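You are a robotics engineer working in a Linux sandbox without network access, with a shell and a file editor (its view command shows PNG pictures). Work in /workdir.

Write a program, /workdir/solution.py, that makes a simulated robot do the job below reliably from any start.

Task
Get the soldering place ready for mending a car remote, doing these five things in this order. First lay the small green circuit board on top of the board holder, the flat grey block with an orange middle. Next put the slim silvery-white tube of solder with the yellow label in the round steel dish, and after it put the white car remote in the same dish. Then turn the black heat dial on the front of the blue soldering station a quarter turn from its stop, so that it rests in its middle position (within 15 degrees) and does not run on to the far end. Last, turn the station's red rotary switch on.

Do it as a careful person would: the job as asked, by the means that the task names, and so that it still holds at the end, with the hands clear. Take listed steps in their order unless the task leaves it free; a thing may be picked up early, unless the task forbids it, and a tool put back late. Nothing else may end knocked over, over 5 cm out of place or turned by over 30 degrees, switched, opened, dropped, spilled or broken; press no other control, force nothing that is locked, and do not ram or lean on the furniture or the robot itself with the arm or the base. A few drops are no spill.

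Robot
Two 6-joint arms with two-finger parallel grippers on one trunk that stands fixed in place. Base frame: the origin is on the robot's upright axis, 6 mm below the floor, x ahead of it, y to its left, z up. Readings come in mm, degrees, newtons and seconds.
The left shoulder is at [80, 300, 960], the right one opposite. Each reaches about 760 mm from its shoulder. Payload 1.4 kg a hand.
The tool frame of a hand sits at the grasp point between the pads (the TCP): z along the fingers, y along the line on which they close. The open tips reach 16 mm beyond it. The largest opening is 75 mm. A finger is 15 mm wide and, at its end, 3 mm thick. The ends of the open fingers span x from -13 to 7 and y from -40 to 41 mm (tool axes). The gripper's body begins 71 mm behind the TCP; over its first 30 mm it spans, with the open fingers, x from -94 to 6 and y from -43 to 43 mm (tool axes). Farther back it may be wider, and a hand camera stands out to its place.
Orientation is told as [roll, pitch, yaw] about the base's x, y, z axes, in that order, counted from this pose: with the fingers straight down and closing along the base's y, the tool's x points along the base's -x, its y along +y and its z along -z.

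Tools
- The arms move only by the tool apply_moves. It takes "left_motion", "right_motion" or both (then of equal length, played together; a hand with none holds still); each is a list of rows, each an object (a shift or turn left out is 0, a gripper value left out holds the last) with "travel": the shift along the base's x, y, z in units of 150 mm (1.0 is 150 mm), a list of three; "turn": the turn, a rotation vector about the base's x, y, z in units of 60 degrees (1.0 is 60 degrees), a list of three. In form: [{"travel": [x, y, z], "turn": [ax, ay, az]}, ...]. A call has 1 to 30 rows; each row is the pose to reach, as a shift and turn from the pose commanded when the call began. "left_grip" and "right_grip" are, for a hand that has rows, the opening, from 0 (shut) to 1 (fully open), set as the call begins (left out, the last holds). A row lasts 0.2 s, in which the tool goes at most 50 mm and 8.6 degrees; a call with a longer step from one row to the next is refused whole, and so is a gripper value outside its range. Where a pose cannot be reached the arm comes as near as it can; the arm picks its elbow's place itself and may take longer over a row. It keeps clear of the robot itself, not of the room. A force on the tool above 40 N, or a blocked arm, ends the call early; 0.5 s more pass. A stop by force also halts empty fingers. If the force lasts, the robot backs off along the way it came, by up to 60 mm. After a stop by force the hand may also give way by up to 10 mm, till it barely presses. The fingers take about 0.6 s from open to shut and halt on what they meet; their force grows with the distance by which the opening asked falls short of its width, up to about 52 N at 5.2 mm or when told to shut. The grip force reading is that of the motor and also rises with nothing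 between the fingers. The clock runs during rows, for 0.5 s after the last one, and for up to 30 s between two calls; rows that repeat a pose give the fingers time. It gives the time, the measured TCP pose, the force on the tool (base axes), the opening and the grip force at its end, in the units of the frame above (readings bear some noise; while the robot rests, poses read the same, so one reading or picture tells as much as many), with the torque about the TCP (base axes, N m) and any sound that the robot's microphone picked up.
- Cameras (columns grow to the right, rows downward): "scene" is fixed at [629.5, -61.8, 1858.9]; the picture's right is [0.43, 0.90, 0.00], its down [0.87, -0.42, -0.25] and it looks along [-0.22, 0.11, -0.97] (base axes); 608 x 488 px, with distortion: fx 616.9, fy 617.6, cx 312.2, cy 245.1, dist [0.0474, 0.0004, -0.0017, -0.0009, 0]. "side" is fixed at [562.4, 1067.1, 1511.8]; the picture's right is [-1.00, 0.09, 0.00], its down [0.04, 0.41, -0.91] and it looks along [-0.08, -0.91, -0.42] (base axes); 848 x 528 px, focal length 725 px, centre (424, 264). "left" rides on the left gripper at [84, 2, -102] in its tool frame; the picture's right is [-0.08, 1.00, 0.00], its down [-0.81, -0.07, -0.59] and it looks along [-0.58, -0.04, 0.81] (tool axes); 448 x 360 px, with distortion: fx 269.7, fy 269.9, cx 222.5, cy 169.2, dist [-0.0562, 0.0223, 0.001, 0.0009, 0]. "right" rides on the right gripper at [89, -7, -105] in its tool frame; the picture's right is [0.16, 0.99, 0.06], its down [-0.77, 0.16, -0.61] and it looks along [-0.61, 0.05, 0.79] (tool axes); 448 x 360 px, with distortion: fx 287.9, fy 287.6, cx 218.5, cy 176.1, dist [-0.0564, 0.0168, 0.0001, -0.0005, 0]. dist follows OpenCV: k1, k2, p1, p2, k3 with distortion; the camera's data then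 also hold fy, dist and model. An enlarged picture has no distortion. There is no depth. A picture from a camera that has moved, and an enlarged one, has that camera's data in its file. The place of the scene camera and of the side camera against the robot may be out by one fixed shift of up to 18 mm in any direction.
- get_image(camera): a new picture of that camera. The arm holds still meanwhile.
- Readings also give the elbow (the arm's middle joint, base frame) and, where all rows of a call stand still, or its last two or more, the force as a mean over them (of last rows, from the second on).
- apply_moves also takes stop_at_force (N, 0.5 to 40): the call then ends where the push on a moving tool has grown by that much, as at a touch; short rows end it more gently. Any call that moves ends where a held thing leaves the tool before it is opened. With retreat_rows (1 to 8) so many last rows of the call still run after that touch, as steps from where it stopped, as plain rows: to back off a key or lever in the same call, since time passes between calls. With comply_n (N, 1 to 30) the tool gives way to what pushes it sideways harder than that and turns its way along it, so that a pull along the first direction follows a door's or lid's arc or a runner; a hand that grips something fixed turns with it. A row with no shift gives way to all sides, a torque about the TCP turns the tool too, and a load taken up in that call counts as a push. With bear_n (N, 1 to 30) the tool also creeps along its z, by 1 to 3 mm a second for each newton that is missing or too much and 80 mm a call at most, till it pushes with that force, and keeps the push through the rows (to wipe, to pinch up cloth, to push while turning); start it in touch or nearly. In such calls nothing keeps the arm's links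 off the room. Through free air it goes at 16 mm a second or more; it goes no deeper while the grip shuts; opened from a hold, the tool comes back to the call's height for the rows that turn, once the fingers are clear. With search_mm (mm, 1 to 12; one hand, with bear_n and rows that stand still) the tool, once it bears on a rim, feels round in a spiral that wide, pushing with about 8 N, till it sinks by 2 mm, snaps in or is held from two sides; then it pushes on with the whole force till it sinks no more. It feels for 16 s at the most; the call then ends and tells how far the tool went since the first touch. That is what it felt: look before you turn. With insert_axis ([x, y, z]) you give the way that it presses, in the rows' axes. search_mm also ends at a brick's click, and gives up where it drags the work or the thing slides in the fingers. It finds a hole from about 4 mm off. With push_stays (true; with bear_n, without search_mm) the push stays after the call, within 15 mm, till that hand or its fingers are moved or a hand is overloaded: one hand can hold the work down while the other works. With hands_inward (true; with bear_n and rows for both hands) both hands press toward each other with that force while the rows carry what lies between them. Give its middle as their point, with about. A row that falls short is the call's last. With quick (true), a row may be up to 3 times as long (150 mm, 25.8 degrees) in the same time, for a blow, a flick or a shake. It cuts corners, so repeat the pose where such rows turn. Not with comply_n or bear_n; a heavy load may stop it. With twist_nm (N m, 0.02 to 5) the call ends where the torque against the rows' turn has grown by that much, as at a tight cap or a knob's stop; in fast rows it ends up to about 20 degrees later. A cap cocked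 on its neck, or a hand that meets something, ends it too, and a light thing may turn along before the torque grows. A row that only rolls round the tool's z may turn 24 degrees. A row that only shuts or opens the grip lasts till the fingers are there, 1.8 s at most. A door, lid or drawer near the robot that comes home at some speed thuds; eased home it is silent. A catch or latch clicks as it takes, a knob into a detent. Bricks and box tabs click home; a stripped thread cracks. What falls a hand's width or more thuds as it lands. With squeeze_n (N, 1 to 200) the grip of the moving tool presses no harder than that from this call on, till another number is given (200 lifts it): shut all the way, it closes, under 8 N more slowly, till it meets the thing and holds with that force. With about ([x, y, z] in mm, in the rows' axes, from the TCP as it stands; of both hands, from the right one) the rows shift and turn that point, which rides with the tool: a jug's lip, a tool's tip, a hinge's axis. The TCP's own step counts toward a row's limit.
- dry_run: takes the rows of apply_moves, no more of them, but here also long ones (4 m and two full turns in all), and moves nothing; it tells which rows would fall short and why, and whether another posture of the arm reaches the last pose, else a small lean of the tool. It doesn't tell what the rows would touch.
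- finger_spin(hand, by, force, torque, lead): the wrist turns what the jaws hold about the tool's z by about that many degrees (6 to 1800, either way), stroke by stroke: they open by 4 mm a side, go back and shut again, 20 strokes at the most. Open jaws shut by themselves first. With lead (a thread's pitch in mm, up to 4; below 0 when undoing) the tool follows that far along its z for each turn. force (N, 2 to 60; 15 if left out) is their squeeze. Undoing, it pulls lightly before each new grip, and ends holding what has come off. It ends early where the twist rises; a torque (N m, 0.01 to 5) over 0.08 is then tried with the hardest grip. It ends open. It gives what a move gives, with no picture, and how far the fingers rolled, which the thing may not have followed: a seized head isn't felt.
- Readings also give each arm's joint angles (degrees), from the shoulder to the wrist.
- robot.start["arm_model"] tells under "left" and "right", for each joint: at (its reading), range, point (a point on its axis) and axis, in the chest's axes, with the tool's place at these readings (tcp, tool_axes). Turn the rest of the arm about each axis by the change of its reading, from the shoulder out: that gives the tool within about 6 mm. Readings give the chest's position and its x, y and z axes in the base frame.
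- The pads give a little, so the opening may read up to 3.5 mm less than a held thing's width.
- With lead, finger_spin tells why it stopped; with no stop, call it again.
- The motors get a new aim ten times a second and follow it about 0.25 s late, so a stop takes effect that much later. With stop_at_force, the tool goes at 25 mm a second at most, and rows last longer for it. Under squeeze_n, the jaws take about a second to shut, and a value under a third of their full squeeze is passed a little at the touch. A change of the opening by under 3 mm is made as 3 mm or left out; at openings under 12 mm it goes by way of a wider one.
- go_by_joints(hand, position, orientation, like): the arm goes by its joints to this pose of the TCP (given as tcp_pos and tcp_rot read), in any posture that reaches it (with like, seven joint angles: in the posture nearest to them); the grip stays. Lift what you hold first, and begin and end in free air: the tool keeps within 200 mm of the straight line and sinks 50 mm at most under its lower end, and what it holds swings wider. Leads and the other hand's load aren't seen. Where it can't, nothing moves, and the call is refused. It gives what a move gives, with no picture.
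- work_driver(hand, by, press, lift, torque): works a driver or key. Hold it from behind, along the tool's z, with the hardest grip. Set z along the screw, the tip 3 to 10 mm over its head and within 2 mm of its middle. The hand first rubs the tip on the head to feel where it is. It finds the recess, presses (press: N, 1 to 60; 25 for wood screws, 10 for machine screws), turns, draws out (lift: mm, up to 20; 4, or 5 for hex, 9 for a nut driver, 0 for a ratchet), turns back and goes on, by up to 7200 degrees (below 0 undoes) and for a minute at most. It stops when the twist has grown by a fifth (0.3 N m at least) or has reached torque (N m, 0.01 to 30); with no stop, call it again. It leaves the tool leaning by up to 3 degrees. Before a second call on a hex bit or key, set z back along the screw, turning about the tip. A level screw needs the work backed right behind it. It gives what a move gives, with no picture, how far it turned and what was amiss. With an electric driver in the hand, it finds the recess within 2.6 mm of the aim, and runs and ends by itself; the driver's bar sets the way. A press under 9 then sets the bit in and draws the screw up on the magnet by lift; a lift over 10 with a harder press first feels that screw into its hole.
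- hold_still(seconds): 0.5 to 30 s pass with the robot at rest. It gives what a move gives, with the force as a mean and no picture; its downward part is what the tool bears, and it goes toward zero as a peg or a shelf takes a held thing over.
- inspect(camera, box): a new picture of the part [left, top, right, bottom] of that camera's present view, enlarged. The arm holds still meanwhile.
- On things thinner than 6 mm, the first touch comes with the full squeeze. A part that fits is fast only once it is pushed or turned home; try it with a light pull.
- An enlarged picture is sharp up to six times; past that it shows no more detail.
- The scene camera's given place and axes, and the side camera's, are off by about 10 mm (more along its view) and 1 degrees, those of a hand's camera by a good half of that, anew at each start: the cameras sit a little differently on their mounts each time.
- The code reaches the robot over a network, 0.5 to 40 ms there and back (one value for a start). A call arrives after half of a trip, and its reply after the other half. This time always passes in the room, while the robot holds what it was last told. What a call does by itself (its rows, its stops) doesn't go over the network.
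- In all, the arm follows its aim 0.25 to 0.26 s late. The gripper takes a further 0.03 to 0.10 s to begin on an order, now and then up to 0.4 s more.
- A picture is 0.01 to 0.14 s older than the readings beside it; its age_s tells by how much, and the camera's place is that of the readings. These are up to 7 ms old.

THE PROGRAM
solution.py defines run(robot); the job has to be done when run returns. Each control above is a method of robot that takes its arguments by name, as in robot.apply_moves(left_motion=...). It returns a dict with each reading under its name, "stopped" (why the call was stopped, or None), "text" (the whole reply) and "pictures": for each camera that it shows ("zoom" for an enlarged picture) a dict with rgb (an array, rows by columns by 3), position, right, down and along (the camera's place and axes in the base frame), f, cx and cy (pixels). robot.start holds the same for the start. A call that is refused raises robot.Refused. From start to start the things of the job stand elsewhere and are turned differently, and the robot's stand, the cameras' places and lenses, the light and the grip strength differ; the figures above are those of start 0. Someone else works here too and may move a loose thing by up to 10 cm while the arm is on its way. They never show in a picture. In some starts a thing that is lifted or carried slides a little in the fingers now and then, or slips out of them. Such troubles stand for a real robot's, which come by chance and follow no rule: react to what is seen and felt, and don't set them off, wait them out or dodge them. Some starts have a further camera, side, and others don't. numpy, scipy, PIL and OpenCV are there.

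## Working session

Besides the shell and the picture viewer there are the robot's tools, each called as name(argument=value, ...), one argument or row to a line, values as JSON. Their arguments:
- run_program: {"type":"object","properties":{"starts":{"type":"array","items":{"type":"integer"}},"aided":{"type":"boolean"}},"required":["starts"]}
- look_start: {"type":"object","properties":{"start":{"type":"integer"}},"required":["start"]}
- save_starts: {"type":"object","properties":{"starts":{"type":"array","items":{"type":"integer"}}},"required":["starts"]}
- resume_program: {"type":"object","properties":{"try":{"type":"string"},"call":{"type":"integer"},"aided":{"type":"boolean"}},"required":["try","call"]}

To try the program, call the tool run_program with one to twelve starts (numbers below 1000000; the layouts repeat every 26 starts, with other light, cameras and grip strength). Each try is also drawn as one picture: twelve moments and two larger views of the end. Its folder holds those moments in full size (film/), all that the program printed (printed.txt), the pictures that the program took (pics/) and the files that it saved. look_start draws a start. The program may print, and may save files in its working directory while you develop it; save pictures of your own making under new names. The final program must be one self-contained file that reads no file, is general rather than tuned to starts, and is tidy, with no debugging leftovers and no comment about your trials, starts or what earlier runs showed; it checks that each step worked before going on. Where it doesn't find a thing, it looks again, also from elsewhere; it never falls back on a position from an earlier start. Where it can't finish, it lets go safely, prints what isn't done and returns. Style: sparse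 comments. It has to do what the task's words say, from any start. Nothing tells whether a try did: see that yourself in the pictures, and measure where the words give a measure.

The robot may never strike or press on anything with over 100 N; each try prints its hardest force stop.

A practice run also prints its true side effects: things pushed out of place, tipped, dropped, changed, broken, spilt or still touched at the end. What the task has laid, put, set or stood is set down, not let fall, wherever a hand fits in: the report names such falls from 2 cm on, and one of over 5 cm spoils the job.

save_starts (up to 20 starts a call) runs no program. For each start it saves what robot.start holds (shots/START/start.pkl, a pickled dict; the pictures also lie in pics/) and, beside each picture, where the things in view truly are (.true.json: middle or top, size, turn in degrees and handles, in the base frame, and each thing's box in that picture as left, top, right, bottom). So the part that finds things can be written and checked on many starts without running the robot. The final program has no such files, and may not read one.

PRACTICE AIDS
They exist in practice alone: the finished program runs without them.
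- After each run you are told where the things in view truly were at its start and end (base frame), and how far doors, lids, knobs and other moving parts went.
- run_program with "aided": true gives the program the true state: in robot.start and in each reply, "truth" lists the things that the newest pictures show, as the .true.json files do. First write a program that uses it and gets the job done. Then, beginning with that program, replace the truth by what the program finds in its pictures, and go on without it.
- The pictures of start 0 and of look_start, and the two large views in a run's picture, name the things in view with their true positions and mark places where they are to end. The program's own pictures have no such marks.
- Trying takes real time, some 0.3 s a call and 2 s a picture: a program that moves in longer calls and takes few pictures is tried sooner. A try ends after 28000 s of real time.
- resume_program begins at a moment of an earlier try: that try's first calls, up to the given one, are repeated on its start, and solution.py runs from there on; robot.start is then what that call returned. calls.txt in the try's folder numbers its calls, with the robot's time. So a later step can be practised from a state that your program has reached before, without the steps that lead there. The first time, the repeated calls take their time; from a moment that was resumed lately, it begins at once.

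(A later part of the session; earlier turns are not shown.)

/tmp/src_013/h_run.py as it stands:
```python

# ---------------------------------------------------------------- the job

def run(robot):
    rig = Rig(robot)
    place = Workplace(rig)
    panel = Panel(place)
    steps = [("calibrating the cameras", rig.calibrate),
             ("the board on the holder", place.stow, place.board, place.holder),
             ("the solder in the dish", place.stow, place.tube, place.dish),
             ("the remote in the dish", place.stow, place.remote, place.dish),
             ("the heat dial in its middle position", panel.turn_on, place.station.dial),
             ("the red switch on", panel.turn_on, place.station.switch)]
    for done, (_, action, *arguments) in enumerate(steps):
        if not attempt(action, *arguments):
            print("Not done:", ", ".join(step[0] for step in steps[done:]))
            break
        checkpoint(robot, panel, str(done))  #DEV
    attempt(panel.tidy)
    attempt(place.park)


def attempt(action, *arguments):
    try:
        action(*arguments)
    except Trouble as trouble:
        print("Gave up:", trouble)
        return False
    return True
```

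```bash
cd /workdir && cat src/f_place.py
```

```text
# ---------------------------------------------------------------- knowing the workplace

class Workplace:
    """Where the things are, and the room that they leave."""

    def __init__(self, rig):
        self.rig, self.room = rig, Room(rig.bench)
        self.station, self.dish, self.holder = Station(), Dish(), Holder()
        self.board, self.tube, self.remote = Board(), Tube(), Remote()
        self.loose = [self.dish, self.holder, self.board, self.tube, self.remote]
        self.stowed, self.closeups = {}, {}

    def park(self):
        for arm in self.rig.arms:
            arm.park(self.room)

    def survey(self, *wanted):
        """Looks over the bench with the arms out of the way; gives the things that it found."""
        self.park()
        overview, station = self.rig.scene_view(), self.station
        self.room, self.closeups = Room(self.rig.bench), {}
        self.room.read(overview)
        if not station.spot(overview, self.rig.bench) and station.origin is None:
            if not any(station.spot(view, self.rig.bench) for view in self.hand_views()):
                raise Trouble("the soldering station is nowhere to be seen")
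            self.park()
        elif station in wanted:
            station.place(self.rig.scene_view(station.hull().mean(0), 105))
        self.room.enter(station)
        found = [station]
        for thing in self.loose:
            if thing not in self.stowed and self.find(thing, overview, thing in wanted):
                self.room.enter(thing)
                found.append(thing)
        self.room.read(overview, found)
        self.enter_stowed()
        return found

    def enter_stowed(self):
        for thing, (base, offset) in self.stowed.items():
            thing.foot = base.foot + offset
            self.room.enter(thing)

    def aside(self, thing, point):
        """How far a point is, on the ground plan, from a thing that the room knows."""
        return self.room.distance(point * [1, 1, 0], {"bench", *self.room.blocks} - {thing.name})

    def in_dish(self, point):
        return self.dish.name in self.room.blocks and np.linalg.norm((point - self.dish.foot)[:2]) < self.dish.size[0] / 2

    def plausible(self, thing, point):
        if self.room.inland(point) < -5 or self.aside(self.station, point) < 0:
            return False
        return thing in (self.dish, self.board) or not self.in_dish(point)

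    def level_at(self, thing, point):
        if thing in (self.holder, self.dish):
            return self.rig.bench
        return self.rig.bench + self.holder.low * (self.aside(self.holder, point) < 0) + self.dish.floor * self.in_dish(point)

    def clear_view(self, thing, view):
        """The view without the floor and the other things, from which a grey thing would not stand out."""
        if not thing.grey:
            return view
        beyond = self.room.inland(view.on_level(view.pixels(), self.rig.bench)) < 3
        doubtful = (beyond & (is_bright(view.tone) < 0)).astype(np.uint8)
        for other in self.loose:
            if other is not thing and other.name in self.room.blocks and other not in self.stowed:
                pixels = view.project(other.hull())
                if np.abs(pixels).max() < 5000:
                    cv2.fillConvexPoly(doubtful, cv2.convexHull(pixels.astype(np.int32)), 1)
        view = view.moved(np.zeros(6))
        view.hidden = view.hidden | (doubtful > 0) & ~view.wood
        return view

    def fits(self, thing, view):
        return [fit for fit in thing.search(self.clear_view(thing, view), self.rig.bench) if self.plausible(thing, fit.foot)]

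    def find(self, thing, overview, closely):
        fits = []
        if thing.foot is not None:
            again = thing.fit(self.clear_view(thing, overview), thing.foot, thing.yaw)
            if self.plausible(thing, again.foot):
                if not closely and again.quality > 0.55 and np.linalg.norm(again.foot - thing.foot) < 5:
                    return True
                fits.append(again)
        for guess in sorted(fits + self.fits(thing, overview), key=lambda fit: -fit.quality)[:3]:
            if guess.quality < 0.3:
                break
            view = self.rig.scene_view(guess.foot, thing.size[0] / 2 + 50)
            foot = np.r_[guess.foot[:2], self.level_at(thing, guess.foot)]
            if thing.adopt(thing.fit(self.clear_view(thing, view), foot, guess.yaw, sized=thing is self.holder)):
                if thing.wire:
                    thing.face_wire(view)
                self.closeups[thing] = view
                return True
        return False

    def confirm(self, thing, view):
        """Refines a thing's place by a hand's view; False, and no change, if it is not about there."""
        fit = thing.fit(self.clear_view(thing, view), thing.foot, thing.yaw)
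        change, ray = fit.foot - thing.foot, unit(thing.foot - view.place) * [1, 1, 0]
        print('   confirm', thing.name, round(fit.quality, 2), (fit.foot - thing.foot).round(1), round(fit.yaw - thing.yaw, 1))  #DEV
        if fit.quality < 0.6 or np.linalg.norm(change) > 10 + 6 * thing.hollow or abs(fit.yaw - thing.yaw) > 10:
            return False
        thing.foot = thing.foot + (0.2 if thing.hollow else 0.8) * (change - ray * (change @ ray))
        return True

    def recognise(self, thing, view):
        """Looks for a thing anywhere in a view."""
        if not thing.adopt(*self.fits(thing, view)):
            return False
        self.room.enter(thing)
        self.enter_stowed()
        return True

    def hand_views(self):
        """Pictures from the hands as they tour the bench."""
        for arm in self.rig.arms:
            for pose in self.rig.survey_poses(arm):
                arm.travel(self.room, *pose, gap=FULL_GAP, margin=40)
                yield self.rig.placed_view(arm)
            arm.park(self.room)

    def seek(self, thing):
        for view in self.hand_views():
            if self.recognise(thing, view):
                self.closeups[thing] = view
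                return self.park()
        raise Trouble(f"the {thing.name} is nowhere to be seen")

    def rests_on(self, thing, base):
        view = self.closeups[base]
        if base.hollow:
            return thing.adopt(base.content(view, thing))
        fit = thing.fit(view, base.foot + base.floor * UP, thing.yaw)
        return np.linalg.norm((fit.foot - base.foot)[:2]) < 11 and thing.adopt(fit)

    def stow(self, thing, base):
        """Puts a thing on or in a base, trying again until the cameras show it there."""
        mover, released = Mover(self, thing), False
        for tries_left in range(9, -1, -1):
            found = self.survey(thing, base)
            if base not in found:
                self.seek(base)
            if (thing not in found or not base.hollow) and self.rests_on(thing, base):
                break
            if released and base.hollow and thing not in found:
                break
            if not tries_left:
                raise Trouble(f"the {thing.name} could not be brought to the {base.name}")
            if thing not in found:
                self.seek(thing)
            released = mover.move_to(base)
            self.holder.laden = True
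        self.stowed[thing] = base, thing.foot - base.foot
        self.enter_stowed()


# ---------------------------------------------------------------- moving things

Spots = namedtuple("Spots", "feet yaws costs hover")


class Mover:
    """Moves one thing by one of its holds."""

    HOVER, PLAY, SQUEEZE, GOOD = 45.0, 16.0, 32.0, 70.0

    def __init__(self, place, thing):
        self.place, self.rig, self.thing = place, place.rig, thing
        self.points, self.axes, self.widths, self.awkward = thing.holds()
        self.arm, self.hold, self.doubted = None, 0, np.zeros(3)

    def pose(self, foot, yaw, hold):
        return foot + (about("z", yaw) @ self.points[hold][..., None])[..., 0], about("z", yaw) @ self.axes[hold]

    def costs(self, spots, play):
        """What it costs to hold the thing at each spot, by arm, spot and hold."""
        point, axes = self.pose(spots.feet[:, None], spots.yaws[:, None], slice(None))
        costs = np.full((2,) + point.shape[:2], np.inf)
        for arm, cost in zip(self.rig.arms, costs):
            usable = arm.reaches(point - 4 * UP, axes) & arm.reaches(point + spots.hover * UP, axes)
            for width in np.unique(self.widths):
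                some = usable & (self.widths == width)
                clear, free = (self.place.room.clearance(arm, point[some], axes[some], width + play, touching, [self.thing.name])
                               for touching in (["bench", "leads", Tube.name, Holder.name], ["bench"]))
                stretch = np.maximum(30 - inverse(arm.sign, point[some], axes[some])[1], 0)
                cost[some] = (0.5 * stretch + 2 * np.maximum(12 - clear, 0) + 25 * np.maximum(3 - clear, 0)
                              + 4 * np.clip(3 - free, 0, 6) * (play == self.PLAY))
        return costs + spots.costs[:, None] + self.awkward / 2

    def here(self):
        return Spots(self.thing.foot[None], np.array([self.thing.yaw]), np.zeros(1), self.HOVER)

    def spots_on(self, base):
        if base is None:
            return self.bench_spots()
        if base.hollow:
            return self.dish_spots(base)
        askew = np.add.outer([0.0, 180], [0, 45, 67, 90, 113, 135]).ravel()
        feet = np.tile(base.foot + (base.height + 1.5) * UP, (len(askew), 1))
        return Spots(feet, base.yaw + askew, 200.0 * (askew % 180 > 0), 28.0)

    def dish_spots(self, dish):
        """Places on the dish's floor that are clear of its wall and of what lies there."""
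        thing, yaws = self.thing, np.arange(0.0, 360, 15)
        others = [other for other, (base, _) in self.place.stowed.items() if base is dish]
        if not others:
            across = heading(yaws + 90)
            feet = dish.foot - thing.wire / 2 * heading(yaws) + 12 * np.sign(across[:, :1] + 0.01) * across
            return Spots(feet + dish.floor * UP, yaws, 0 * yaws, dish.height + 10.0)
        offsets = box_corners(range(-44, 45, 4), range(-44, 45, 4), [0, 9])
        rim = np.r_[thing.outline(np.zeros(3), 0, thing.size, heights=(0,)),
                    box_corners([-12, 0, 12], [-thing.size[1] / 2 - 5, thing.size[1] / 2 + 5], [0])]
        rims = offsets[:, None] + (rim @ about("z", -yaws))[:, None]
        margins = [dish.floor_radius + 2 - np.linalg.norm(rims, axis=-1)] + [self.place.aside(other, dish.foot + rims) for other in others]
        costs = 2.5 * offsets[:, 2] - 4 * np.min(margins, (0, -1))
        yaw, offset = np.unravel_index(np.argsort(costs, None)[:240], costs.shape)
        return Spots(dish.foot + offsets[offset] + dish.floor * UP, yaws[yaw], costs[yaw, offset] - costs.min(), dish.height + 10.0)

    def bench_spots(self):
        room = self.place.room
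        feet = box_corners(range(360, 621, 20), range(-240, 241, 20), [room.bench])
        space = np.minimum(room.distance(feet, ["bench", self.thing.name]), room.inland(feet))
        costs = 3 * np.maximum(self.thing.size[0] / 2 + self.thing.wire / 2 + 10 - space, 0)
        chosen = []
        for k in np.argsort(costs + 0.05 * (feet[:, 0] + np.abs(feet[:, 1]))):
            if len(chosen) < 8 and all(np.linalg.norm(feet[k] - feet[other]) > 50 for other in chosen):
                chosen.append(k)
        index, yaws = box_corners(chosen, range(0, 360, 30)).T
        return Spots(feet[index.astype(int)], yaws, costs[index.astype(int)], 25.0)

    def plan(self, base):
        """Chooses arm and hold. Gives None, or a spot where the thing must be put down for a new grasp."""
        start, end = self.costs(self.here(), self.PLAY)[:, 0], self.costs(self.spots_on(base), 6).min(1)
        total, relay = start + end, None
        if total.min() > self.GOOD:
            spots = self.bench_spots()
            halfway = self.costs(spots._replace(hover=self.HOVER), self.PLAY)
            both = start[:, None] + halfway + (halfway + end[:, None]).min((0, 2))[:, None]
            print('   relay', both.min().round(), 'direct', total.min().round())  #DEV
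            if both.min() + 20 < total.min():
                k = both.min((0, 2)).argmin()
                total, relay = both[:, k], Spots(spots.feet[k:k + 1], spots.yaws[k:k + 1], np.zeros(1), spots.hover)
        if total.min() > 6 * self.GOOD:
            raise Trouble(f"no arm can take the {self.thing.name} to the {base.name}")
        side, self.hold = np.unravel_index(total.argmin(), total.shape)
        self.arm = self.rig.arms[side]
        print('plan', self.thing.name, self.arm.side, 'cost', total.min().round(), 'z', self.axes[self.hold][:, 2].round(2), relay and (relay.feet.round(), relay.yaws))  #DEV
        return relay

    def holding(self):
        return -6 < self.arm.gap - self.widths[self.hold] < 4

    def pick(self, lift=24.0):
        arm, thing, room = self.arm, self.thing, self.place.room
        point, axes = self.pose(thing.foot, thing.yaw, self.hold)
        if not arm.travel(room, point + self.HOVER * UP, axes, gap=FULL_GAP):
            return False
        if not self.place.confirm(thing, self.rig.placed_view(arm)) and np.linalg.norm(thing.foot - self.doubted) > 3:
            self.doubted = thing.foot
            return False
        point, axes = self.pose(thing.foot, thing.yaw, self.hold)
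        above = point + min(thing.height + 6, 22) * UP
        if arm.glide((above, axes), step=10, gap=self.widths[self.hold] + self.PLAY):
            arm.settle(above)
            if arm.glide((point - thing.press * UP, axes), step=5) and np.linalg.norm(arm.pose()[0] - point) < 7:
                arm.grip(0, 7, squeeze_n=self.SQUEEZE)
        print('   shut', arm.gap, (arm.pose()[0] - point).round(1))  #DEV
        if self.holding() and not arm.adrift:
            hull = (thing.hull() - point) @ axes
            arm.load = np.insert(np.r_[hull, (hull + hull.mean(0)) / 2], 3, 1.0, 1)
            del room.blocks[thing.name]
            arm.rise(lift)
        if self.holding() and len(arm.load):
            return True
        self.awkward += 15 * (np.linalg.norm(self.axes - self.axes[self.hold], axis=(1, 2)) < 0.35)
        return False

    def carry(self, spots):
        """Takes the thing to just above the best of some spots; gives that spot, or None."""
        costs = self.costs(spots, 6)[self.rig.arms.index(self.arm), :, self.hold]
        print('   carry cost', costs.min().round())  #DEV
        if costs.min() > 6 * self.GOOD:
            return None
        spot = spots.feet[costs.argmin()], spots.yaws[costs.argmin()]
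        point, axes = self.pose(*spot, self.hold)
        for _ in range(2):
            if self.holding() and self.arm.travel(self.place.room, point + spots.hover * UP, axes, margin=12):
                return spot
        return None

    def carry_to(self, base):
        """Carries the thing over its base and follows the base if that has been moved."""
        start, trusted = self.arm.pose(), False
        for _ in range(4):
            spot, foot = self.carry(self.spots_on(base)), base.foot
            if spot is None:
                return None
            view = self.rig.placed_view(self.arm)
            if self.place.confirm(base, view) or trusted:
                return spot[0] + base.foot - foot, spot[1]
            if not self.place.recognise(base, view):
                self.arm.travel(self.place.room, start[0] + 30 * UP, start[1])
                if not (self.holding() and self.place.recognise(base, self.rig.scene_view())):
                    return None
                trusted = np.linalg.norm(base.foot - foot) < 5
        return None

    def set_down(self, foot, yaw, sink):
        arm = self.arm
        point, axes = self.pose(foot, yaw, self.hold)
        if arm.glide((point + 8 * UP, axes), step=10):
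            arm.settle(point + 8 * UP)
            arm.glide((point - sink * UP, axes), step=4)
        print('   set down', (arm.pose()[0] - point).round(1), arm.gap)  #DEV
        self.thing.foot, self.thing.yaw = foot, yaw

    def let_go(self):
        arm = self.arm
        arm.load = np.zeros((0, 4))
        arm.grip(max(arm.gap + 9, 14), 4)
        arm.rise(self.rig.bench + 80 - arm.pose()[0][2])

    def seat(self, holder):
        """Rubs the board round with the shut fingers, so that an edge on the tray's rim drops in."""
        arm = self.arm
        point, axes = self.pose(holder.foot + holder.floor * UP, self.thing.yaw, self.hold)
        if arm.glide((point + 14 * UP, axes), step=8, gap=0):
            arm.settle(point + 14 * UP)
            if arm.glide((point, axes), step=4):
                ways = heading(np.arange(0.0, 570, 30)) * np.r_[0, 0, 0.5, [1] * 15, 0][:, None]
                arm.follow([arm.joints(point + 4 * way, axes) + arm.lead_for(0.8 * way - 3 * UP) for way in ways])
                print('   rubbed', (arm.pose()[0] - point).round(1))  #DEV
                arm.relax()
        arm.rise(60)

    def move_to(self, base):
        """One attempt, which may end with the thing on the bench. True if it was released on the base."""
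        relay, arrived = self.plan(base), False
        if self.pick():
            spot = self.carry(relay) if relay else self.carry_to(base)
            arrived = bool(spot) and not relay and self.holding()
            spot = spot or self.carry(self.bench_spots()) or self.carry(self.here())
            if spot and self.holding():
                self.set_down(*spot, 0 if arrived and not base.hollow else 2)
            elif self.holding():
                self.arm.rise(self.rig.bench + TIP - self.arm.pose()[0][2], stop_at_force=15)
        self.let_go()
        if arrived and not base.hollow and abs(wrap(self.thing.yaw - base.yaw, 180)) < 20:
            self.seat(base)
        return arrived

    def shift_costs(self, offsets):
        """What it costs to shift the thing by each offset without turning it, by arm, offset and hold."""
        thing, room = self.thing, self.place.room
        ways = thing.foot + np.linspace(0, 1, 5)[:, None, None] * offsets
        space = room.distance(ways, ["bench", "leads", thing.name, Tube.name, Remote.name]) - thing.size[0] / 2
        free = (space.min(0) >= np.minimum(space[0], 8)) & (room.inland(ways[-1]) >= min(room.inland(thing.foot), 50))
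        spots = Spots(ways[-1], np.full(len(offsets), thing.yaw), np.where(free, 0, np.inf), 20.0)
        return self.costs(self.here(), self.PLAY) + self.costs(spots, self.PLAY)

    def shift(self, offset):
        """Slides the thing a little way over the bench."""
        costs = self.shift_costs(offset[None])[:, 0]
        print('shift', self.thing.name, offset.round(), 'cost', costs.min().round())  #DEV
        if costs.min() > 6 * self.GOOD:
            raise Trouble(f"the {self.thing.name} cannot be shifted")
        side, self.hold = np.unravel_index(costs.argmin(), costs.shape)
        self.arm = self.rig.arms[side]
        if self.pick(5.0) and not self.arm.adrift and self.arm.haul(offset, step=30.0):
            self.arm.relax()
            self.thing.foot = self.thing.foot + offset
        self.let_go()
```

```bash
cd /workdir && cat src/c_arm.py src/h_run.py src/dev.py dev/out.sh
```

```text
# ---------------------------------------------------------------- arms

class Arm:
    """One arm, moved by true poses. fit: 6 joint offsets, 3 sags, the camera's shift and turn on its mount."""

    STRETCHED = 42.0  # with the elbow straighter than this, only a steady motion keeps the tool's height

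    def __init__(self, robot, side):
        self.robot, self.side, self.sign = robot, side, SIDES[side]
        self.fit, self.shift = np.zeros(15), np.zeros(3)
        self.lags = JOINT_LAG.copy()
        self.load = np.zeros((0, 4))
        self.parked, self.adrift, self.caution = False, False, 0.0
        self.read(robot.start)
        self.command = point, axes = self.reading
        self.mount = View(robot.start["pictures"][side])
        self.mount.place, self.mount.axes = (self.mount.place - point) @ axes, axes.T @ self.mount.axes

    def read(self, reply):
        side = self.side
        angles = Rotation.from_euler("xyz", reply[side + "_tcp_rot"], degrees=True)
        self.reading = np.array(reply[side + "_tcp_pos"], float), angles.as_matrix() @ TOOL_DOWN
        self.q = np.delete(np.array(reply[side + "_joint angles"], float), 2)
        self.gap = reply[side + "_finger_gap"]

    def pose(self):
        point, axes = true_pose(self.sign, self.fit, self.q, *self.reading)
        return point + self.shift, axes

    def joints(self, point, axes):
        """The joint readings at a true pose."""
        q = inverse(self.sign, point - self.shift, axes)[0]
        return q - joint_error(self.fit, q - self.fit[:6])

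    def lead(self):
        return inverse(self.sign, *self.command)[0] - self.joints(*self.pose())

    def reaches(self, point, axes, spare=4.0, margin=3.0):
        q = self.joints(point, axes)
        within = np.all((q > JOINT_LOW + margin) & (q < JOINT_HIGH - margin), -1) & (q[..., 2] > ELBOW_BEND + 6)
        return within & (inverse(self.sign, point - self.shift, axes)[1] > spare)

    def balls(self, point, axes, gap):
        """Middles and radii of balls that cover fingers, load, hand, wrist and forearm at one or many poses."""
        balls = np.r_[finger_balls(gap), self.load, body_balls(self.mount)]
        middles = point[..., None, :] + balls[:, :3] @ np.swapaxes(axes, -1, -2)
        q = inverse(self.sign, point, axes)[0]
        forearm = about("z", -self.sign * q[..., 0]) @ about("y", q[..., 1] + q[..., 2] - ELBOW_BEND)
        link = forearm @ about("y", q[..., 3] + ELBOW_BEND)
        wrist = point - FINGER_OFFSET * axes[..., 0] - HAND * axes[..., 2]
        further = [wrist - out * link[..., 0] for out in (35, 65)]
        further += [wrist - WRIST * link[..., 2] - back * forearm[..., 2] for back in (0, 60, 120)]
        return np.concatenate([middles, np.stack(further, -2)], -2), np.r_[balls[:, 3], 35, 37, 42, 36, 30]

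    def play(self, path, gap=None, **options):
        """Runs through commanded joint angles, one row each. False if the robot cut the motion short."""
        poses = [forward(self.sign, np.clip(q, JOINT_LOW + 0.5, JOINT_HIGH - 0.5)) for q in path]
        rows = [row for start, end in zip([self.command] + poses, poses) for row in between(start, end, 48, 8.4)]
        if gap is not None:
            options[self.side + "_grip"] = float(np.clip(gap / FULL_GAP, 0, 1))
        self.parked = False
        for first in range(0, len(rows), 30):
            part = rows[first:first + 30]
            options[self.side + "_motion"] = [{"travel": ((point - self.command[0]) / 150).tolist(),
                                               "turn": (turn_between(self.command[1], axes) / 60).tolist()}
                                              for point, axes in part]
            reply = self.robot.apply_moves(**options)
            self.read(reply)
            if reply["stopped"] or "out of reach" in reply["text"]:
                self.command, self.adrift = self.reading, True
                return False
            self.command = part[-1]
        return True

    def follow(self, path, **options):
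        """Runs through wanted joint readings, leading each moving joint by the lag that its friction causes."""
        last, held = self.joints(*self.pose()), inverse(self.sign, *self.command)[0]
        way, rows = np.zeros(6), []
        for q in path:
            moving = np.abs(q - last) > JOINT_SLACK
            way, last = np.where(moving, np.sign(q - last), way), np.where(moving, q, last)
            rows.append(np.where(way == 0, held, q + way * self.lags))
        return self.play(rows + rows[-1:], **options)

    def glide(self, *poses, step=20.0, **options):
        """Straight lines through true poses."""
        starts = [self.pose()] + list(poses)
        rows = [row for start, end in zip(starts, poses) for row in between(start, end, step, min(step, 7.0))]
        return self.follow([self.joints(*row) for row in rows], **options)

    def lead_for(self, force):
        """How far the soft joints must be led for the tool to push with a force."""
        levers = (forward(self.sign, self.q + np.degrees(1e-3) * np.eye(6))[0] - forward(self.sign, self.q)[0])
        return np.degrees(levers @ force / JOINT_STIFFNESS)

    def haul(self, way, lift=0.0, step=20.0):
        """Drags a load along a way, lifting with some force; each step keeps the push that the last one needed."""
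        point, axes = self.pose()
        if lift and not self.play(inverse(self.sign, *self.command)[0] + np.outer([0.4, 0.8, 1], self.lead_for(lift * UP))):
            return False
        goals = between((point, axes), (point + way, axes), step, 1.0)
        for goal in goals + goals[-1:] * 3:
            if np.linalg.norm((point + way - self.pose()[0])[:2]) < 3 or np.linalg.norm((self.command[0] - self.reading[0])[:2]) > 45:
                break
            change = (self.joints(*goal) - self.joints(*self.pose())) / max(np.linalg.norm(goal[0] - self.pose()[0]) / step, 1)
            if not self.play(inverse(self.sign, *self.command)[0] + np.outer(np.linspace(0.2, 1, 5), change)):
                return False
            print('      haul', (self.pose()[0] - point).round(), (self.command[0] - self.reading[0]).round(), self.gap)  #DEV
        return True

    def rise(self, height, **options):
        point, axes = self.pose()
        if self.reaches(point + height * UP, axes, 1, 1):
            return self.glide((point + height * UP, axes), step=12, **options)
        angle = np.degrees(height / np.linalg.norm(point - arm_base(self.sign)))
        return self.follow(self.joints(point, axes) + np.linspace(0, angle, 6)[1:, None] * SHOULDER_UP, **options)

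    def swing(self, angle):
        """Turns the folded arm about its base, where it is clear of the bench."""
        return self.follow(np.linspace(self.q, np.r_[angle, PARKED[1:]], int(abs(angle - self.q[0]) / 8) + 2)[1:])

    def travel(self, room, point, axes, gap=None, margin=16.0):
        """By the joints to a true pose, with the shoulder raised wherever the way is not clear."""
        if self.adrift:
            self.rise(40)
            self.anchor()
        end = inverse(self.sign, point, axes)[0]
        if self.parked and not self.swing(end[0]):
            return False
        start = inverse(self.sign, *self.pose())[0]
        points, frames = forward(self.sign, np.linspace(start, end, 11))
        count = 10 * max(np.linalg.norm(np.diff(points, axis=0), axis=1).max() / 32,
                         max(np.linalg.norm(turn_between(a, b)) for a, b in zip(frames, frames[1:])) / 7.5)
        path, lifts = np.linspace(start, end, int(count) + 2), np.arange(26.0)
        clear = room.clearance(self, *forward(self.sign, path[:, None] + lifts[:, None] * SHOULDER_UP), max(self.gap, gap or 0))
        taper = 6.0 * np.arange(len(path))
        needed = np.minimum(margin + self.caution, np.minimum(clear[0, 0] + taper, clear[-1, 0] + taper[::-1]))
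        lift = ndimage.maximum_filter1d(lifts[(np.minimum(clear, needed[:, None]) - 0.1 * lifts).argmax(1)], 3)
        lift = np.minimum(np.maximum.accumulate(lift), np.maximum.accumulate(lift[::-1])[::-1])
        if lift.max() > 8: print('   travel lift', lift.max(), 'clear', clear[np.arange(len(path)), lift.astype(int)].min().round())  #DEV
        path = self.joints(*forward(self.sign, np.r_[path + lift[:, None] * SHOULDER_UP, [end]]))
        if not self.follow(np.r_[path[:1], path], gap=gap):
            self.caution += 50.0 * (self.gap > 5)
            return False
        if np.any(np.abs(self.lead()) > 2.5 * JOINT_LAG + 0.5):
            print('   strayed', self.lead())  #DEV
            self.anchor()
            return self.glide((point, axes))
        return True

    def settle(self, point, within=1.5):
        """Nudges the joints, the light ones first, until friction no longer keeps the tool off the point."""
        within += 0.3 * max(self.STRETCHED + 6 - self.q[2], 0)
        for _ in range(2):
            now, error, lead = self.joints(*self.pose()), point - self.pose()[0], self.lead()
            if np.linalg.norm(error) > 4: print('      settle', error.round(1))  #DEV
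            if np.linalg.norm(error) < within:
                break
            levers = (forward(self.sign, now + np.diag(JOINT_EASE))[0] - forward(self.sign, now)[0]).T
            change = JOINT_EASE * (levers.T @ np.linalg.solve(levers @ levers.T + 0.05 * np.eye(3), error))
            way = np.sign(change)
            nudged = change + way * np.maximum(way * lead, 0.6 * self.lags)
            self.play([now + np.where(np.abs(change) > 0.7 * JOINT_SLACK, nudged, lead)] * 2)

    def grip(self, gap, rows=3, **options):
        return self.play([inverse(self.sign, *self.command)[0]] * rows, gap=gap, **options)

    def relax(self):
        """Takes the push out of the joints."""
        self.play([self.joints(*self.pose())])

    def anchor(self):
        """In free air: makes the commanded pose known exactly."""
        point, axes = self.reading
        angles = Rotation.from_matrix(axes @ TOOL_DOWN).as_euler("xyz", degrees=True)
        self.adrift = False
        try:
            self.read(self.robot.go_by_joints(hand=self.side, position=point.tolist(), orientation=angles.tolist(),
                                              like=np.insert(self.q, 2, 0).tolist()))
            self.command = point, axes
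        except self.robot.Refused:
            print('   anchor refused')  #DEV
            self.command = self.reading

    def park(self, room):
        if self.parked:
            return
        self.shift = np.zeros(3)
        for _ in range(3):
            if self.pose()[0][2] < room.bench + 80:
                self.rise(room.bench + 100 - self.pose()[0][2])
            if self.travel(room, *forward(self.sign, np.r_[self.q[0], PARKED[1:]]), margin=35) and self.swing(PARKED[0]):
                break
        self.anchor()
        self.parked = True




# ---------------------------------------------------------------- the job

def run(robot):
    def attempt(action, *arguments):
        try:
            action(*arguments)
        except (Trouble, robot.Refused) as trouble:
            print("Gave up:", trouble)
            return False
        return True

    rig = Rig(robot)
    place = Workplace(rig)
    panel = Panel(place)
    steps = [("calibrating the cameras", rig.calibrate),
             ("the board on the holder", place.stow, place.board, place.holder),
             ("the solder in the dish", place.stow, place.tube, place.dish),
             ("the remote in the dish", place.stow, place.remote, place.dish),
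             ("the heat dial in its middle position", panel.turn_on, place.station.dial),
             ("the red switch on", panel.turn_on, place.station.switch),
             ("leaving all in its place", panel.finish)]
    for done, (_, *step) in enumerate(steps):
        if not attempt(*step):
            print("Not done:", ", ".join(name for name, *_ in steps[done:]))
            attempt(panel.tidy)
            break
        checkpoint(robot, panel, str(done))  #DEV
    attempt(place.park)


# DEV harness
import pickle, time
np.set_printoptions(suppress=True, linewidth=200, precision=2)
class Rec:
    def __init__(s, robot):
        s.r = robot; s.start = robot.start; s.Refused = robot.Refused; s.log = [('start', {}, robot.start)]
        s.truth = {t['name']: t for t in robot.start.get('truth', [])}
    def __getattr__(s, name):
        def call(**kw):
            o = getattr(s.r, name)(**kw)
            s.log.append((name, pickle.loads(pickle.dumps(kw)), o))
            s.truth.update({t['name']: t for t in o.get('truth') or []})
            extra = [l for l in o['text'].split('\n') if not l.startswith(('left_', 'right_', 'time', 'chest', 'stops so far', 'stopped in')) and 'joints allow' not in l]
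            if name not in ('inspect', 'get_image') and (extra or o['stopped']): print('  !!', len(s.log) - 1, (o['stopped'] or '')[:90], *extra)
            return o
        return call
class _P(pickle.Pickler):
    def persistent_id(s, o):
        if isinstance(o, Rec): return 'ROBOT'
        n = getattr(o, '__name__', None) if callable(o) else None
        if isinstance(n, str) and globals().get(n) is o and getattr(o, '__module__', None) == Rec.__module__: return n
def checkpoint(robot, state, tag=''):
    print('checkpoint', tag, len(robot.log) - 1)
    _P(open(f'ckpt_{tag}.pkl', 'wb')).dump(state)
def restore(robot, path):
    class U(pickle.Unpickler):
        def persistent_load(s, n): return robot if n == 'ROBOT' else globals()[n]
    return U(open(path, 'rb')).load()
_main = globals().get('experiment') or run
def run(robot):
    rec = Rec(robot); t0 = time.process_time()
    try: _main(rec)
    except Exception:
        import traceback; print('CRASH', traceback.format_exc()[-700:])
    finally:
        pickle.dump(rec.log, open('log.pkl', 'wb')); print('cpu', round(time.process_time() - t0))
        print('\n' * 3000)
#!/bin/bash
for r in "$@"; do echo "== $r"; grep -v '^$' /workdir/runs/$r/printed.txt | tr -s ' ' | sed 's/\[ /[/g;s/, /,/g;s/\.0\b//g' | cut -c1-200; done
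```

```bash
cd /workdir && cat src/d_rig.py src/b_room.py
```

```text
# ---------------------------------------------------------------- calibration

FINGERTIPS = np.array([[4.5, -39.4, 15.0], [4.5, 39.4, 15.0]])
SURVEY_POSES = [(440, 230, 0), (430, 330, -55), (520, 210, 25), (420, 70, 65), (560, 130, -15), (450, 170, -60)]


class Rig:
    """The robot with its arms and cameras in one calibrated frame."""

    SCENE_SPREAD = np.r_[9, 9, 22, [0.8] * 3, 9]
    ARM_SPREAD = np.r_[1.4, 1.2, 1.2, 2.2, 1.6, 1.6, [0.7] * 3, 5, 3.5, 6, [0.4] * 3]

    def __init__(self, robot):
        self.robot = robot
        self.arms = [Arm(robot, side) for side in SIDES]
        self.overview = View(robot.start["pictures"]["scene"])
        self.scene_fit = np.zeros(7)
        self.matches, self.tips = [], {}
        self.tiles, self.map = [], None

    @property
    def bench(self):
        return BENCH_GUESS + self.scene_fit[6]

    def picture(self, camera, box=None):
        if box is None:
            return View(self.robot.get_image(camera=camera)["pictures"][camera])
        return View(self.robot.inspect(camera=camera, box=[int(edge) for edge in box])["pictures"]["zoom"], True)

    def scene_view(self, point=None, radius=0.0):
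        scene = self.overview.moved(self.scene_fit)
        box = np.r_[0, 0, scene.size] if point is None else box_around(scene, point, radius)
        return self.map.balance(self.picture("scene", box).moved(self.scene_fit))

    def scene_tiles(self):
        size = self.overview.size
        corners = [size * start for start in itertools.product([0, 0.45], repeat=2)]
        return [self.picture("scene", np.r_[corner, corner + 0.55 * size]) for corner in corners]

    def mounted(self, arm, view):
        """The view, put where the arm's camera is now."""
        mount, view = arm.mount.moved(arm.fit[9:]), view.moved(np.zeros(6))
        point, axes = arm.pose()
        view.place, view.axes = point + axes @ mount.place, axes @ mount.axes
        return view

    def hand_view(self, arm, point=None, radius=0.0):
        box = None if point is None else box_around(self.mounted(arm, arm.mount), point, radius)
        view = self.mounted(arm, self.picture(arm.side, box))
        view.hidden = finger_mask(view, arm, 2.0 if arm in self.tips else 7.0)
        return self.map.balance(view)

    def placed_view(self, arm):
        """A hand picture that also renews the arm's calibration where the grain can be matched."""
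        view = self.hand_view(arm)
        placed = self.match(arm, view, False)
        if placed is None:
            return view
        self.adjust([arm], False)
        arm.shift = np.zeros(3)
        view, tool = self.mounted(arm, view), arm.pose()[0]
        arm.shift = np.clip(placed.place + placed.axes @ view.axes.T @ (tool - view.place) - tool, -2, 2)
        return self.mounted(arm, view)

    def match(self, arm, view, wide):
        found = self.map.locate(view, wide)
        if found is None: print('   match', arm.side, wide, np.round(getattr(self.map, 'last', 0), 2), found and np.r_[found[0].place - view.place, turn_between(view.axes, found[0].axes)].round(1))  #DEV
        if found is None:
            return None
        placed, points = found
        pixels = placed.project(points)
        tool = placed.axes @ view.axes.T @ (arm.pose()[0] - view.place)
        wobbles = [np.r_[0.7 * axis, 0, 0, 0] for axis in np.eye(3)]
        wobbles += [np.r_[tool - turn(0.22 * axis) @ tool, 0.22 * axis] for axis in np.eye(3)]
        spread = np.array([(placed.moved(wobble).project(points) - pixels).ravel() for wobble in wobbles])
        weight = np.linalg.inv(np.linalg.cholesky(spread.T @ spread + 0.6 ** 2 * np.eye(pixels.size)))
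        in_scene = self.overview.moved(self.scene_fit).project(points)
        self.matches.append((arm, arm.q, arm.reading, pixels, in_scene, weight))
        return placed

    def adjust(self, arms, with_scene):
        """Least squares over all matches for the arms' errors and, if asked, the scene camera and bench height."""
        def split(values):
            return (values[-7:] if with_scene else self.scene_fit), dict(zip(arms, values[:15 * len(arms)].reshape(-1, 15)))

        def errors(values):
            scene_fit, fits = split(values)
            scene = self.overview.moved(scene_fit)
            mounts = {arm: arm.mount.moved(fit[9:]) for arm, fit in fits.items()}
            parts = [scene_fit / self.SCENE_SPREAD] + [fit / self.ARM_SPREAD for fit in fits.values()]
            parts += [(mounts[arm].project(FINGERTIPS) - self.tips[arm]).ravel() / 0.5 for arm in arms if arm in self.tips]
            for arm, q, reading, pixels, in_scene, weight in self.matches:
                if arm in fits:
                    point, axes = true_pose(arm.sign, fits[arm], q, *reading)
                    points = scene.on_level(in_scene, BENCH_GUESS + scene_fit[6])
                    error = weight @ (mounts[arm].project((points - point) @ axes) - pixels).ravel()
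                    parts.append(error / (1 + error @ error / 60) ** 0.25)
            return np.concatenate(parts)

        start = np.concatenate([arm.fit for arm in arms] + [self.scene_fit] * with_scene)
        self.scene_fit, fits = split(least_squares(errors, start, method="lm", ftol=1e-5).x)
        for arm, fit in fits.items():
            arm.fit = fit

    def survey_poses(self, arm):
        for x, y, aside in SURVEY_POSES:
            point = np.array([x, y * arm.sign, self.bench + 120])
            axes = hand_axes(bearing(point - arm_base(arm.sign)) + aside * arm.sign, np.arange(5.0, 60, 2))
            usable = arm.reaches(point, axes, 10, 5)
            if usable.any():
                yield point, axes[usable.argmax()]

    def redraw_map(self):
        self.map = GrainMap([tile.moved(self.scene_fit) for tile in self.tiles], self.bench)

    def calibrate(self):
        room = Room(self.bench)
        for arm in self.arms:
            arm.park(room)
        self.tiles = self.scene_tiles()
        self.redraw_map()
        room.read(self.scene_view())
        for arm in self.arms:
            views, matched = [], 0
            for pose in self.survey_poses(arm):
                arm.travel(room, *pose, gap=FULL_GAP, margin=40)
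                views.append(self.hand_view(arm))
                if (matched >= 2 and self.match(arm, views[-1], False)) or self.match(arm, views[-1], True):
                    matched += 1
                    self.adjust(self.arms, True)
                    self.redraw_map()
            arm.park(room)
            if matched < 2:
                raise Trouble(f"the {arm.side} hand's camera does not recognise the bench")
            tips = find_fingertips(views, arm.mount)
            if tips is not None:
                self.tips[arm] = tips
        self.adjust(self.arms, True)
        self.redraw_map()
        print('scene', self.scene_fit.round(1), len(self.tips))  #DEV


def box_around(view, point, radius):
    half = radius * view.lens[0, 0] / np.linalg.norm(point - view.place) / view.size[1]
    half = view.size * np.clip(half, 0.085, 0.49)
    middle = np.clip(view.project(point), half, view.size - half)
    return np.r_[middle - half, middle + half]


def finger_mask(view, arm, margin):
    """The pixels that the fingers, their plate and their load hide in their own camera."""
    point, axes = arm.pose()
    fingers, body = finger_balls(arm.gap), body_balls(arm.mount)
    levels = np.unique(fingers[:, 2])
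    groups = [fingers[np.isin(fingers[:, 2], pair) & (side * fingers[:, 1] > 0)]
              for pair in zip(levels, levels[1:]) for side in (-1, 1)] + [body[body[:, 2] > -80], arm.load]
    ring = heading(np.arange(0.0, 360, 45)) @ view.axes.T
    mask = np.zeros(view.rgb.shape[:2], np.uint8)
    for balls in filter(len, groups):
        rim = point + balls[:, None, :3] @ axes.T + (balls[:, None, 3:] + margin) * ring
        cv2.fillConvexPoly(mask, cv2.convexHull(np.round(view.project(rim.reshape(-1, 3))).astype(np.int32)), 1)
    return mask > 0


def find_fingertips(views, mount):
    """Pixels of the open fingers' ends, which stay dark in all views while the bench behind them changes."""
    bright = np.percentile([view.rgb[..., 0] / np.percentile(view.rgb[..., 0], 70) for view in views], 65, axis=0)
    bright = cv2.resize(blur(bright, 0.5), None, fx=4, fy=4, interpolation=cv2.INTER_CUBIC)
    expected = mount.project(FINGERTIPS)
    outward = np.cross(np.r_[expected[1] - expected[0], 0], UP)[:2]
    outward /= np.linalg.norm(outward)
    pixels = (np.dstack(np.meshgrid(*map(np.arange, bright.shape[::-1]))) - 1.5) / 4
    tips = []
    for guess in expected:
        near = np.linalg.norm(pixels - guess + 15 * outward, axis=2) < 50
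        finger = pixels[largest(near & morph(bright < np.percentile(bright[near], [2, 55]).mean(), cv2.MORPH_OPEN, 3))]
        tips.append(finger[finger @ outward > np.max(finger @ outward) - 3].mean(0))
    off = tips - expected
    return np.array(tips) if np.abs(off).max() < 32 and abs((off[0] - off[1]) @ outward) < 5 else None




# ---------------------------------------------------------------- clearance

def finger_balls(gap):
    """Balls (x, y, z, radius in tool axes) that cover both fingers."""
    slices = [(14, -5, 4, 1.7, 3), (8, -9.5, 4, 2.3, 3), (0, -16, 3.5, 3, 4), (-9, -22, 3, 4, 4), (-19, -30, 2, 5.2, 4),
              (-32, -42, 0, 7.5, 4), (-50, -84, -4, 11, 6)]
    return np.array([[x, side * (gap / 2 + radius), z, radius] for z, low, high, radius, count in slices
                     for x in np.linspace(low, high, count) for side in (-1, 1)])


def body_balls(mount):
    """Balls that cover the gripper's plate, its motors and the camera on its rod."""
    camera = mount.place - 17 * mount.axes[:, 2]
    balls = [[x, y, -73, 10] for x in np.linspace(-87, -1, 5) for y in np.linspace(-34, 34, 4)]
    balls += [[-FINGER_OFFSET, 0, z, 30] for z in (-100, -125, -150, -175)] + [[-80, 0, -96, 16]]
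    return np.array(balls + [[x, camera[1], camera[2], 7] for x in np.linspace(0, camera[0] - 20, 6)] + [[*camera, 16.5]])


class Room:
    """What stands on the bench, as named upright blocks: a map of distances to the ground plan, and a top."""

    CELL = 2.0
    CORNER, SHAPE = np.array([100.0, -760.0]), (450, 760)

    def __init__(self, bench):
        self.bench, self.blocks = bench, {}
        self.front = np.zeros(2)

    def draw(self, outline):
        cells = np.round(8 * (outline[:, 1::-1] - self.CORNER[::-1]) / self.CELL).astype(np.int32)
        return cv2.fillConvexPoly(np.zeros(self.SHAPE, np.uint8), cv2.convexHull(cells), 1, shift=3) > 0

    def depth(self, mask):
        return self.CELL * np.minimum(cv2.distanceTransform(mask.astype(np.uint8), cv2.DIST_L2, 5), 1e3)

    def put(self, name, mask, top):
        self.blocks[name] = self.depth(~mask) - self.depth(mask), top

    def enter(self, thing):
        hull = thing.hull()
        self.put(thing.name, self.draw(hull), hull[:, 2].max())
        if thing.hollow:
            self.put(thing.name, self.draw(hull) & (self.blocks[thing.name][0] > -7), hull[:, 2].max())

    def read(self, view, known=()):
        """Finds the bench's front edge and takes each unknown thing to be about as high as it is wide."""
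        layers = np.dstack([tones(view.rgb), view.wood]).astype(np.float32)
        layers, seen = view.plan(layers, np.r_[self.CORNER, self.bench], self.SHAPE, self.CELL)
        wood = seen & (layers[..., 3] > 0.5)
        top = largest(morph(morph(wood, cv2.MORPH_CLOSE, 3), cv2.MORPH_OPEN, 6))
        self.find_front(top)
        dark = blur(layers[..., 0] * top, 70) / (blur(top, 70) + 1e-6) - layers[..., 0]
        yellow = blur(layers[..., 2] - layers[..., 1], 1.5)
        inland = self.inland(self.CORNER + self.CELL * np.moveaxis(np.indices(self.SHAPE), 0, -1))
        strange = seen & (inland > 16) & (~wood | (dark > 0.33) | (yellow > np.median(yellow[top]) + 0.08))
        unseen, vacant = ~seen & (inland > 70), inland > 0
        for thing in known:
            hull = thing.hull()
            height = np.ptp(hull[:, 2])
            self.enter(thing)
            strange &= ~morph(self.draw(view.on_level(view.project(hull), self.bench)), cv2.MORPH_DILATE, 3 + height / 8)
            unseen &= self.blocks[thing.name][0] > 2 * height
            vacant &= self.blocks[thing.name][0] > 100
        strange = morph(strange | unseen, cv2.MORPH_CLOSE, 6)
        for name, least, height in (("leads", 4, 5), ("small things", 22, 38), ("large things", 52, 70), ("machines", 120, 185)):
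            if name == "machines":  # their polished walls mirror the wood
                strange |= vacant & (self.depth(self.depth(~strange) < 60) > 59)
            strange &= self.depth(self.depth(strange) < least / 2) < 0.7 * least
            self.put(name, strange, self.bench + height)

    def find_front(self, top):
        columns = np.flatnonzero(top.any(0))
        x, y = (self.CORNER + self.CELL * np.c_[top.argmax(0)[columns], columns]).T
        lines = [np.polyfit(y[[i, j]], x[[i, j]], 1) for i, j in itertools.combinations(range(0, len(x), 25), 2)]
        self.front = max(lines, key=lambda line: np.sum(np.abs(np.polyval(line, y) - x) < 4) * (abs(line[0]) < 0.4))

    def inland(self, points):
        return points[..., 0] - np.polyval(self.front, points[..., 1])

    def distance(self, points, without=()):
        nearest = np.full(points.shape[:-1], 1e3) if "bench" in without else points[..., 2] - self.bench
        cells = np.round((points[..., :2] - self.CORNER) / self.CELL).astype(int)
        cells = np.ravel_multi_index((cells[..., 0], cells[..., 1]), self.SHAPE, mode="clip")
        for name, (distances, top) in self.blocks.items():
            if name not in without:
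                nearest = np.minimum(nearest, block_distance(distances.ravel()[cells], points[..., 2] - top))
        return nearest

    def clearance(self, arm, point, axes, gap, touching=(), without=()):
        """The hand's least distance from the room; fingers and load may meet the blocks named in touching."""
        middles, radii = arm.balls(point, axes, gap)
        fine = radii < 6
        return np.minimum((self.distance(middles[..., fine, :], (*touching, *without)) - radii[fine]).min(-1),
                          (self.distance(middles[..., ~fine, :], without) - radii[~fine]).min(-1))


def block_distance(aside, above):
    return np.where((aside > 0) & (above > 0), np.hypot(aside, above), np.maximum(aside, above))
```

resume_program(
  try="025_start160",
  call=211,
)

```text
start 160: the program ran to its end; ended at 352 s after 1 calls; force stops 0; side effects: key dish was pushed out of place; picture: runs/026_start160/film.png
truly, at the start (base frame, mm): remote circuit board middle [424.0, -105.0, 906.0], turned 81.0 degrees; board holder middle [492.0, -327.0, 915.0], turned 89.0 degrees; solder dispenser middle [527.0, -136.0, 912.0], turned 2.0 degrees; steel parts dish middle [603.0, 69.0, 927.0], turned -51.0 degrees; car remote middle [415.0, 33.0, 911.0], turned 146.0 degrees; soldering heat dial middle [730.0, 25.0, 934.0], turned to 0.0 degrees (shut 0.0, open 180.0); soldering station switch middle [729.0, -33.0, 934.0], turned to 0.0 degrees (shut 0.0, open 90.0); grimy lock cylinder middle [500.0, 254.0, 920.0], turned -55.0 degrees; grimy lock cylinder middle [556.0, 219.0, 920.0], turned 22.0 degrees; service bench drivers drawer middle [561.0, 353.0, 794.0], slid to 0.0 (shut 0.0, open 320.0); service bench pliers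 drawer middle [548.0, -392.0, 794.0], slid to 0.0 (shut 0.0, open 320.0); ultrasonic start key middle [543.0, 470.0, 974.0], slid to -0.0 (shut 0.0, open 3.0); iron rest middle [675.0, -242.0, 933.0], turned -91.0 degrees; soldering iron middle [675.0, -257.0, 953.0], turned -91.0 degrees; soldering iron lead middle [619.0, 15.0, 911.0]
truly, at the end (base frame, mm): remote circuit board middle [490.0, -325.0, 924.0], turned 89.0 degrees; board holder middle [492.0, -327.0, 915.0], turned 89.0 degrees; solder dispenser middle [516.0, 53.0, 929.0], turned 4.0 degrees; steel parts dish middle [512.0, 72.0, 929.0], turned -57.0 degrees; car remote middle [512.0, 92.0, 931.0], turned -176.0 degrees; soldering heat dial middle [730.0, 25.0, 934.0], turned to 90.0 degrees (shut 0.0, open 180.0); soldering station switch middle [729.0, -33.0, 934.0], turned to 90.0 degrees (shut 0.0, open 90.0); ultrasonic start key middle [543.0, 470.0, 974.0], slid to -0.0 (shut 0.0, open 3.0); grimy lock cylinder middle [500.0, 254.0, 920.0], turned -55.0 degrees; service bench pliers drawer middle [548.0, -392.0, 794.0], slid to 0.0 (shut 0.0, open 320.0); service bench drivers drawer middle [561.0, 353.0, 794.0], slid to 0.0 (shut 0.0, open 320.0); ultrasonic cleaner lid middle [663.0, 528.0, 1059.0], turned to -0.0 degrees (shut 0.0, open 95.0); grimy lock cylinder middle [556.0, 219.0, 920.0], turned 22.0 degrees
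truly, parts that move: soldering heat dial turns from 0 (shut) to 180 (open) degrees: 0 at the start, 0 to 90 on the way, 90 at the end; soldering station switch turns from 0 (shut) to 90 (open) degrees: 0 at the start, 0 to 90 on the way, 90 at the end; service bench drivers drawer slides from 0 (shut) to 320 (open) mm: 0 at the start, 0 to 0 on the way, 0 at the end; service bench pliers drawer slides from 0 (shut) to 320 (open) mm: 0 at the start, 0 to 0 on the way, 0 at the end; ultrasonic start key slides from 0 (shut) to 3 (open) mm: -0 at the start, -0 to -0 on the way, -0 at the end; ultrasonic cleaner lid turns from 0 (shut) to 95 (open) degrees: -0 at the start, -0 to -0 on the way, -0 at the end
```

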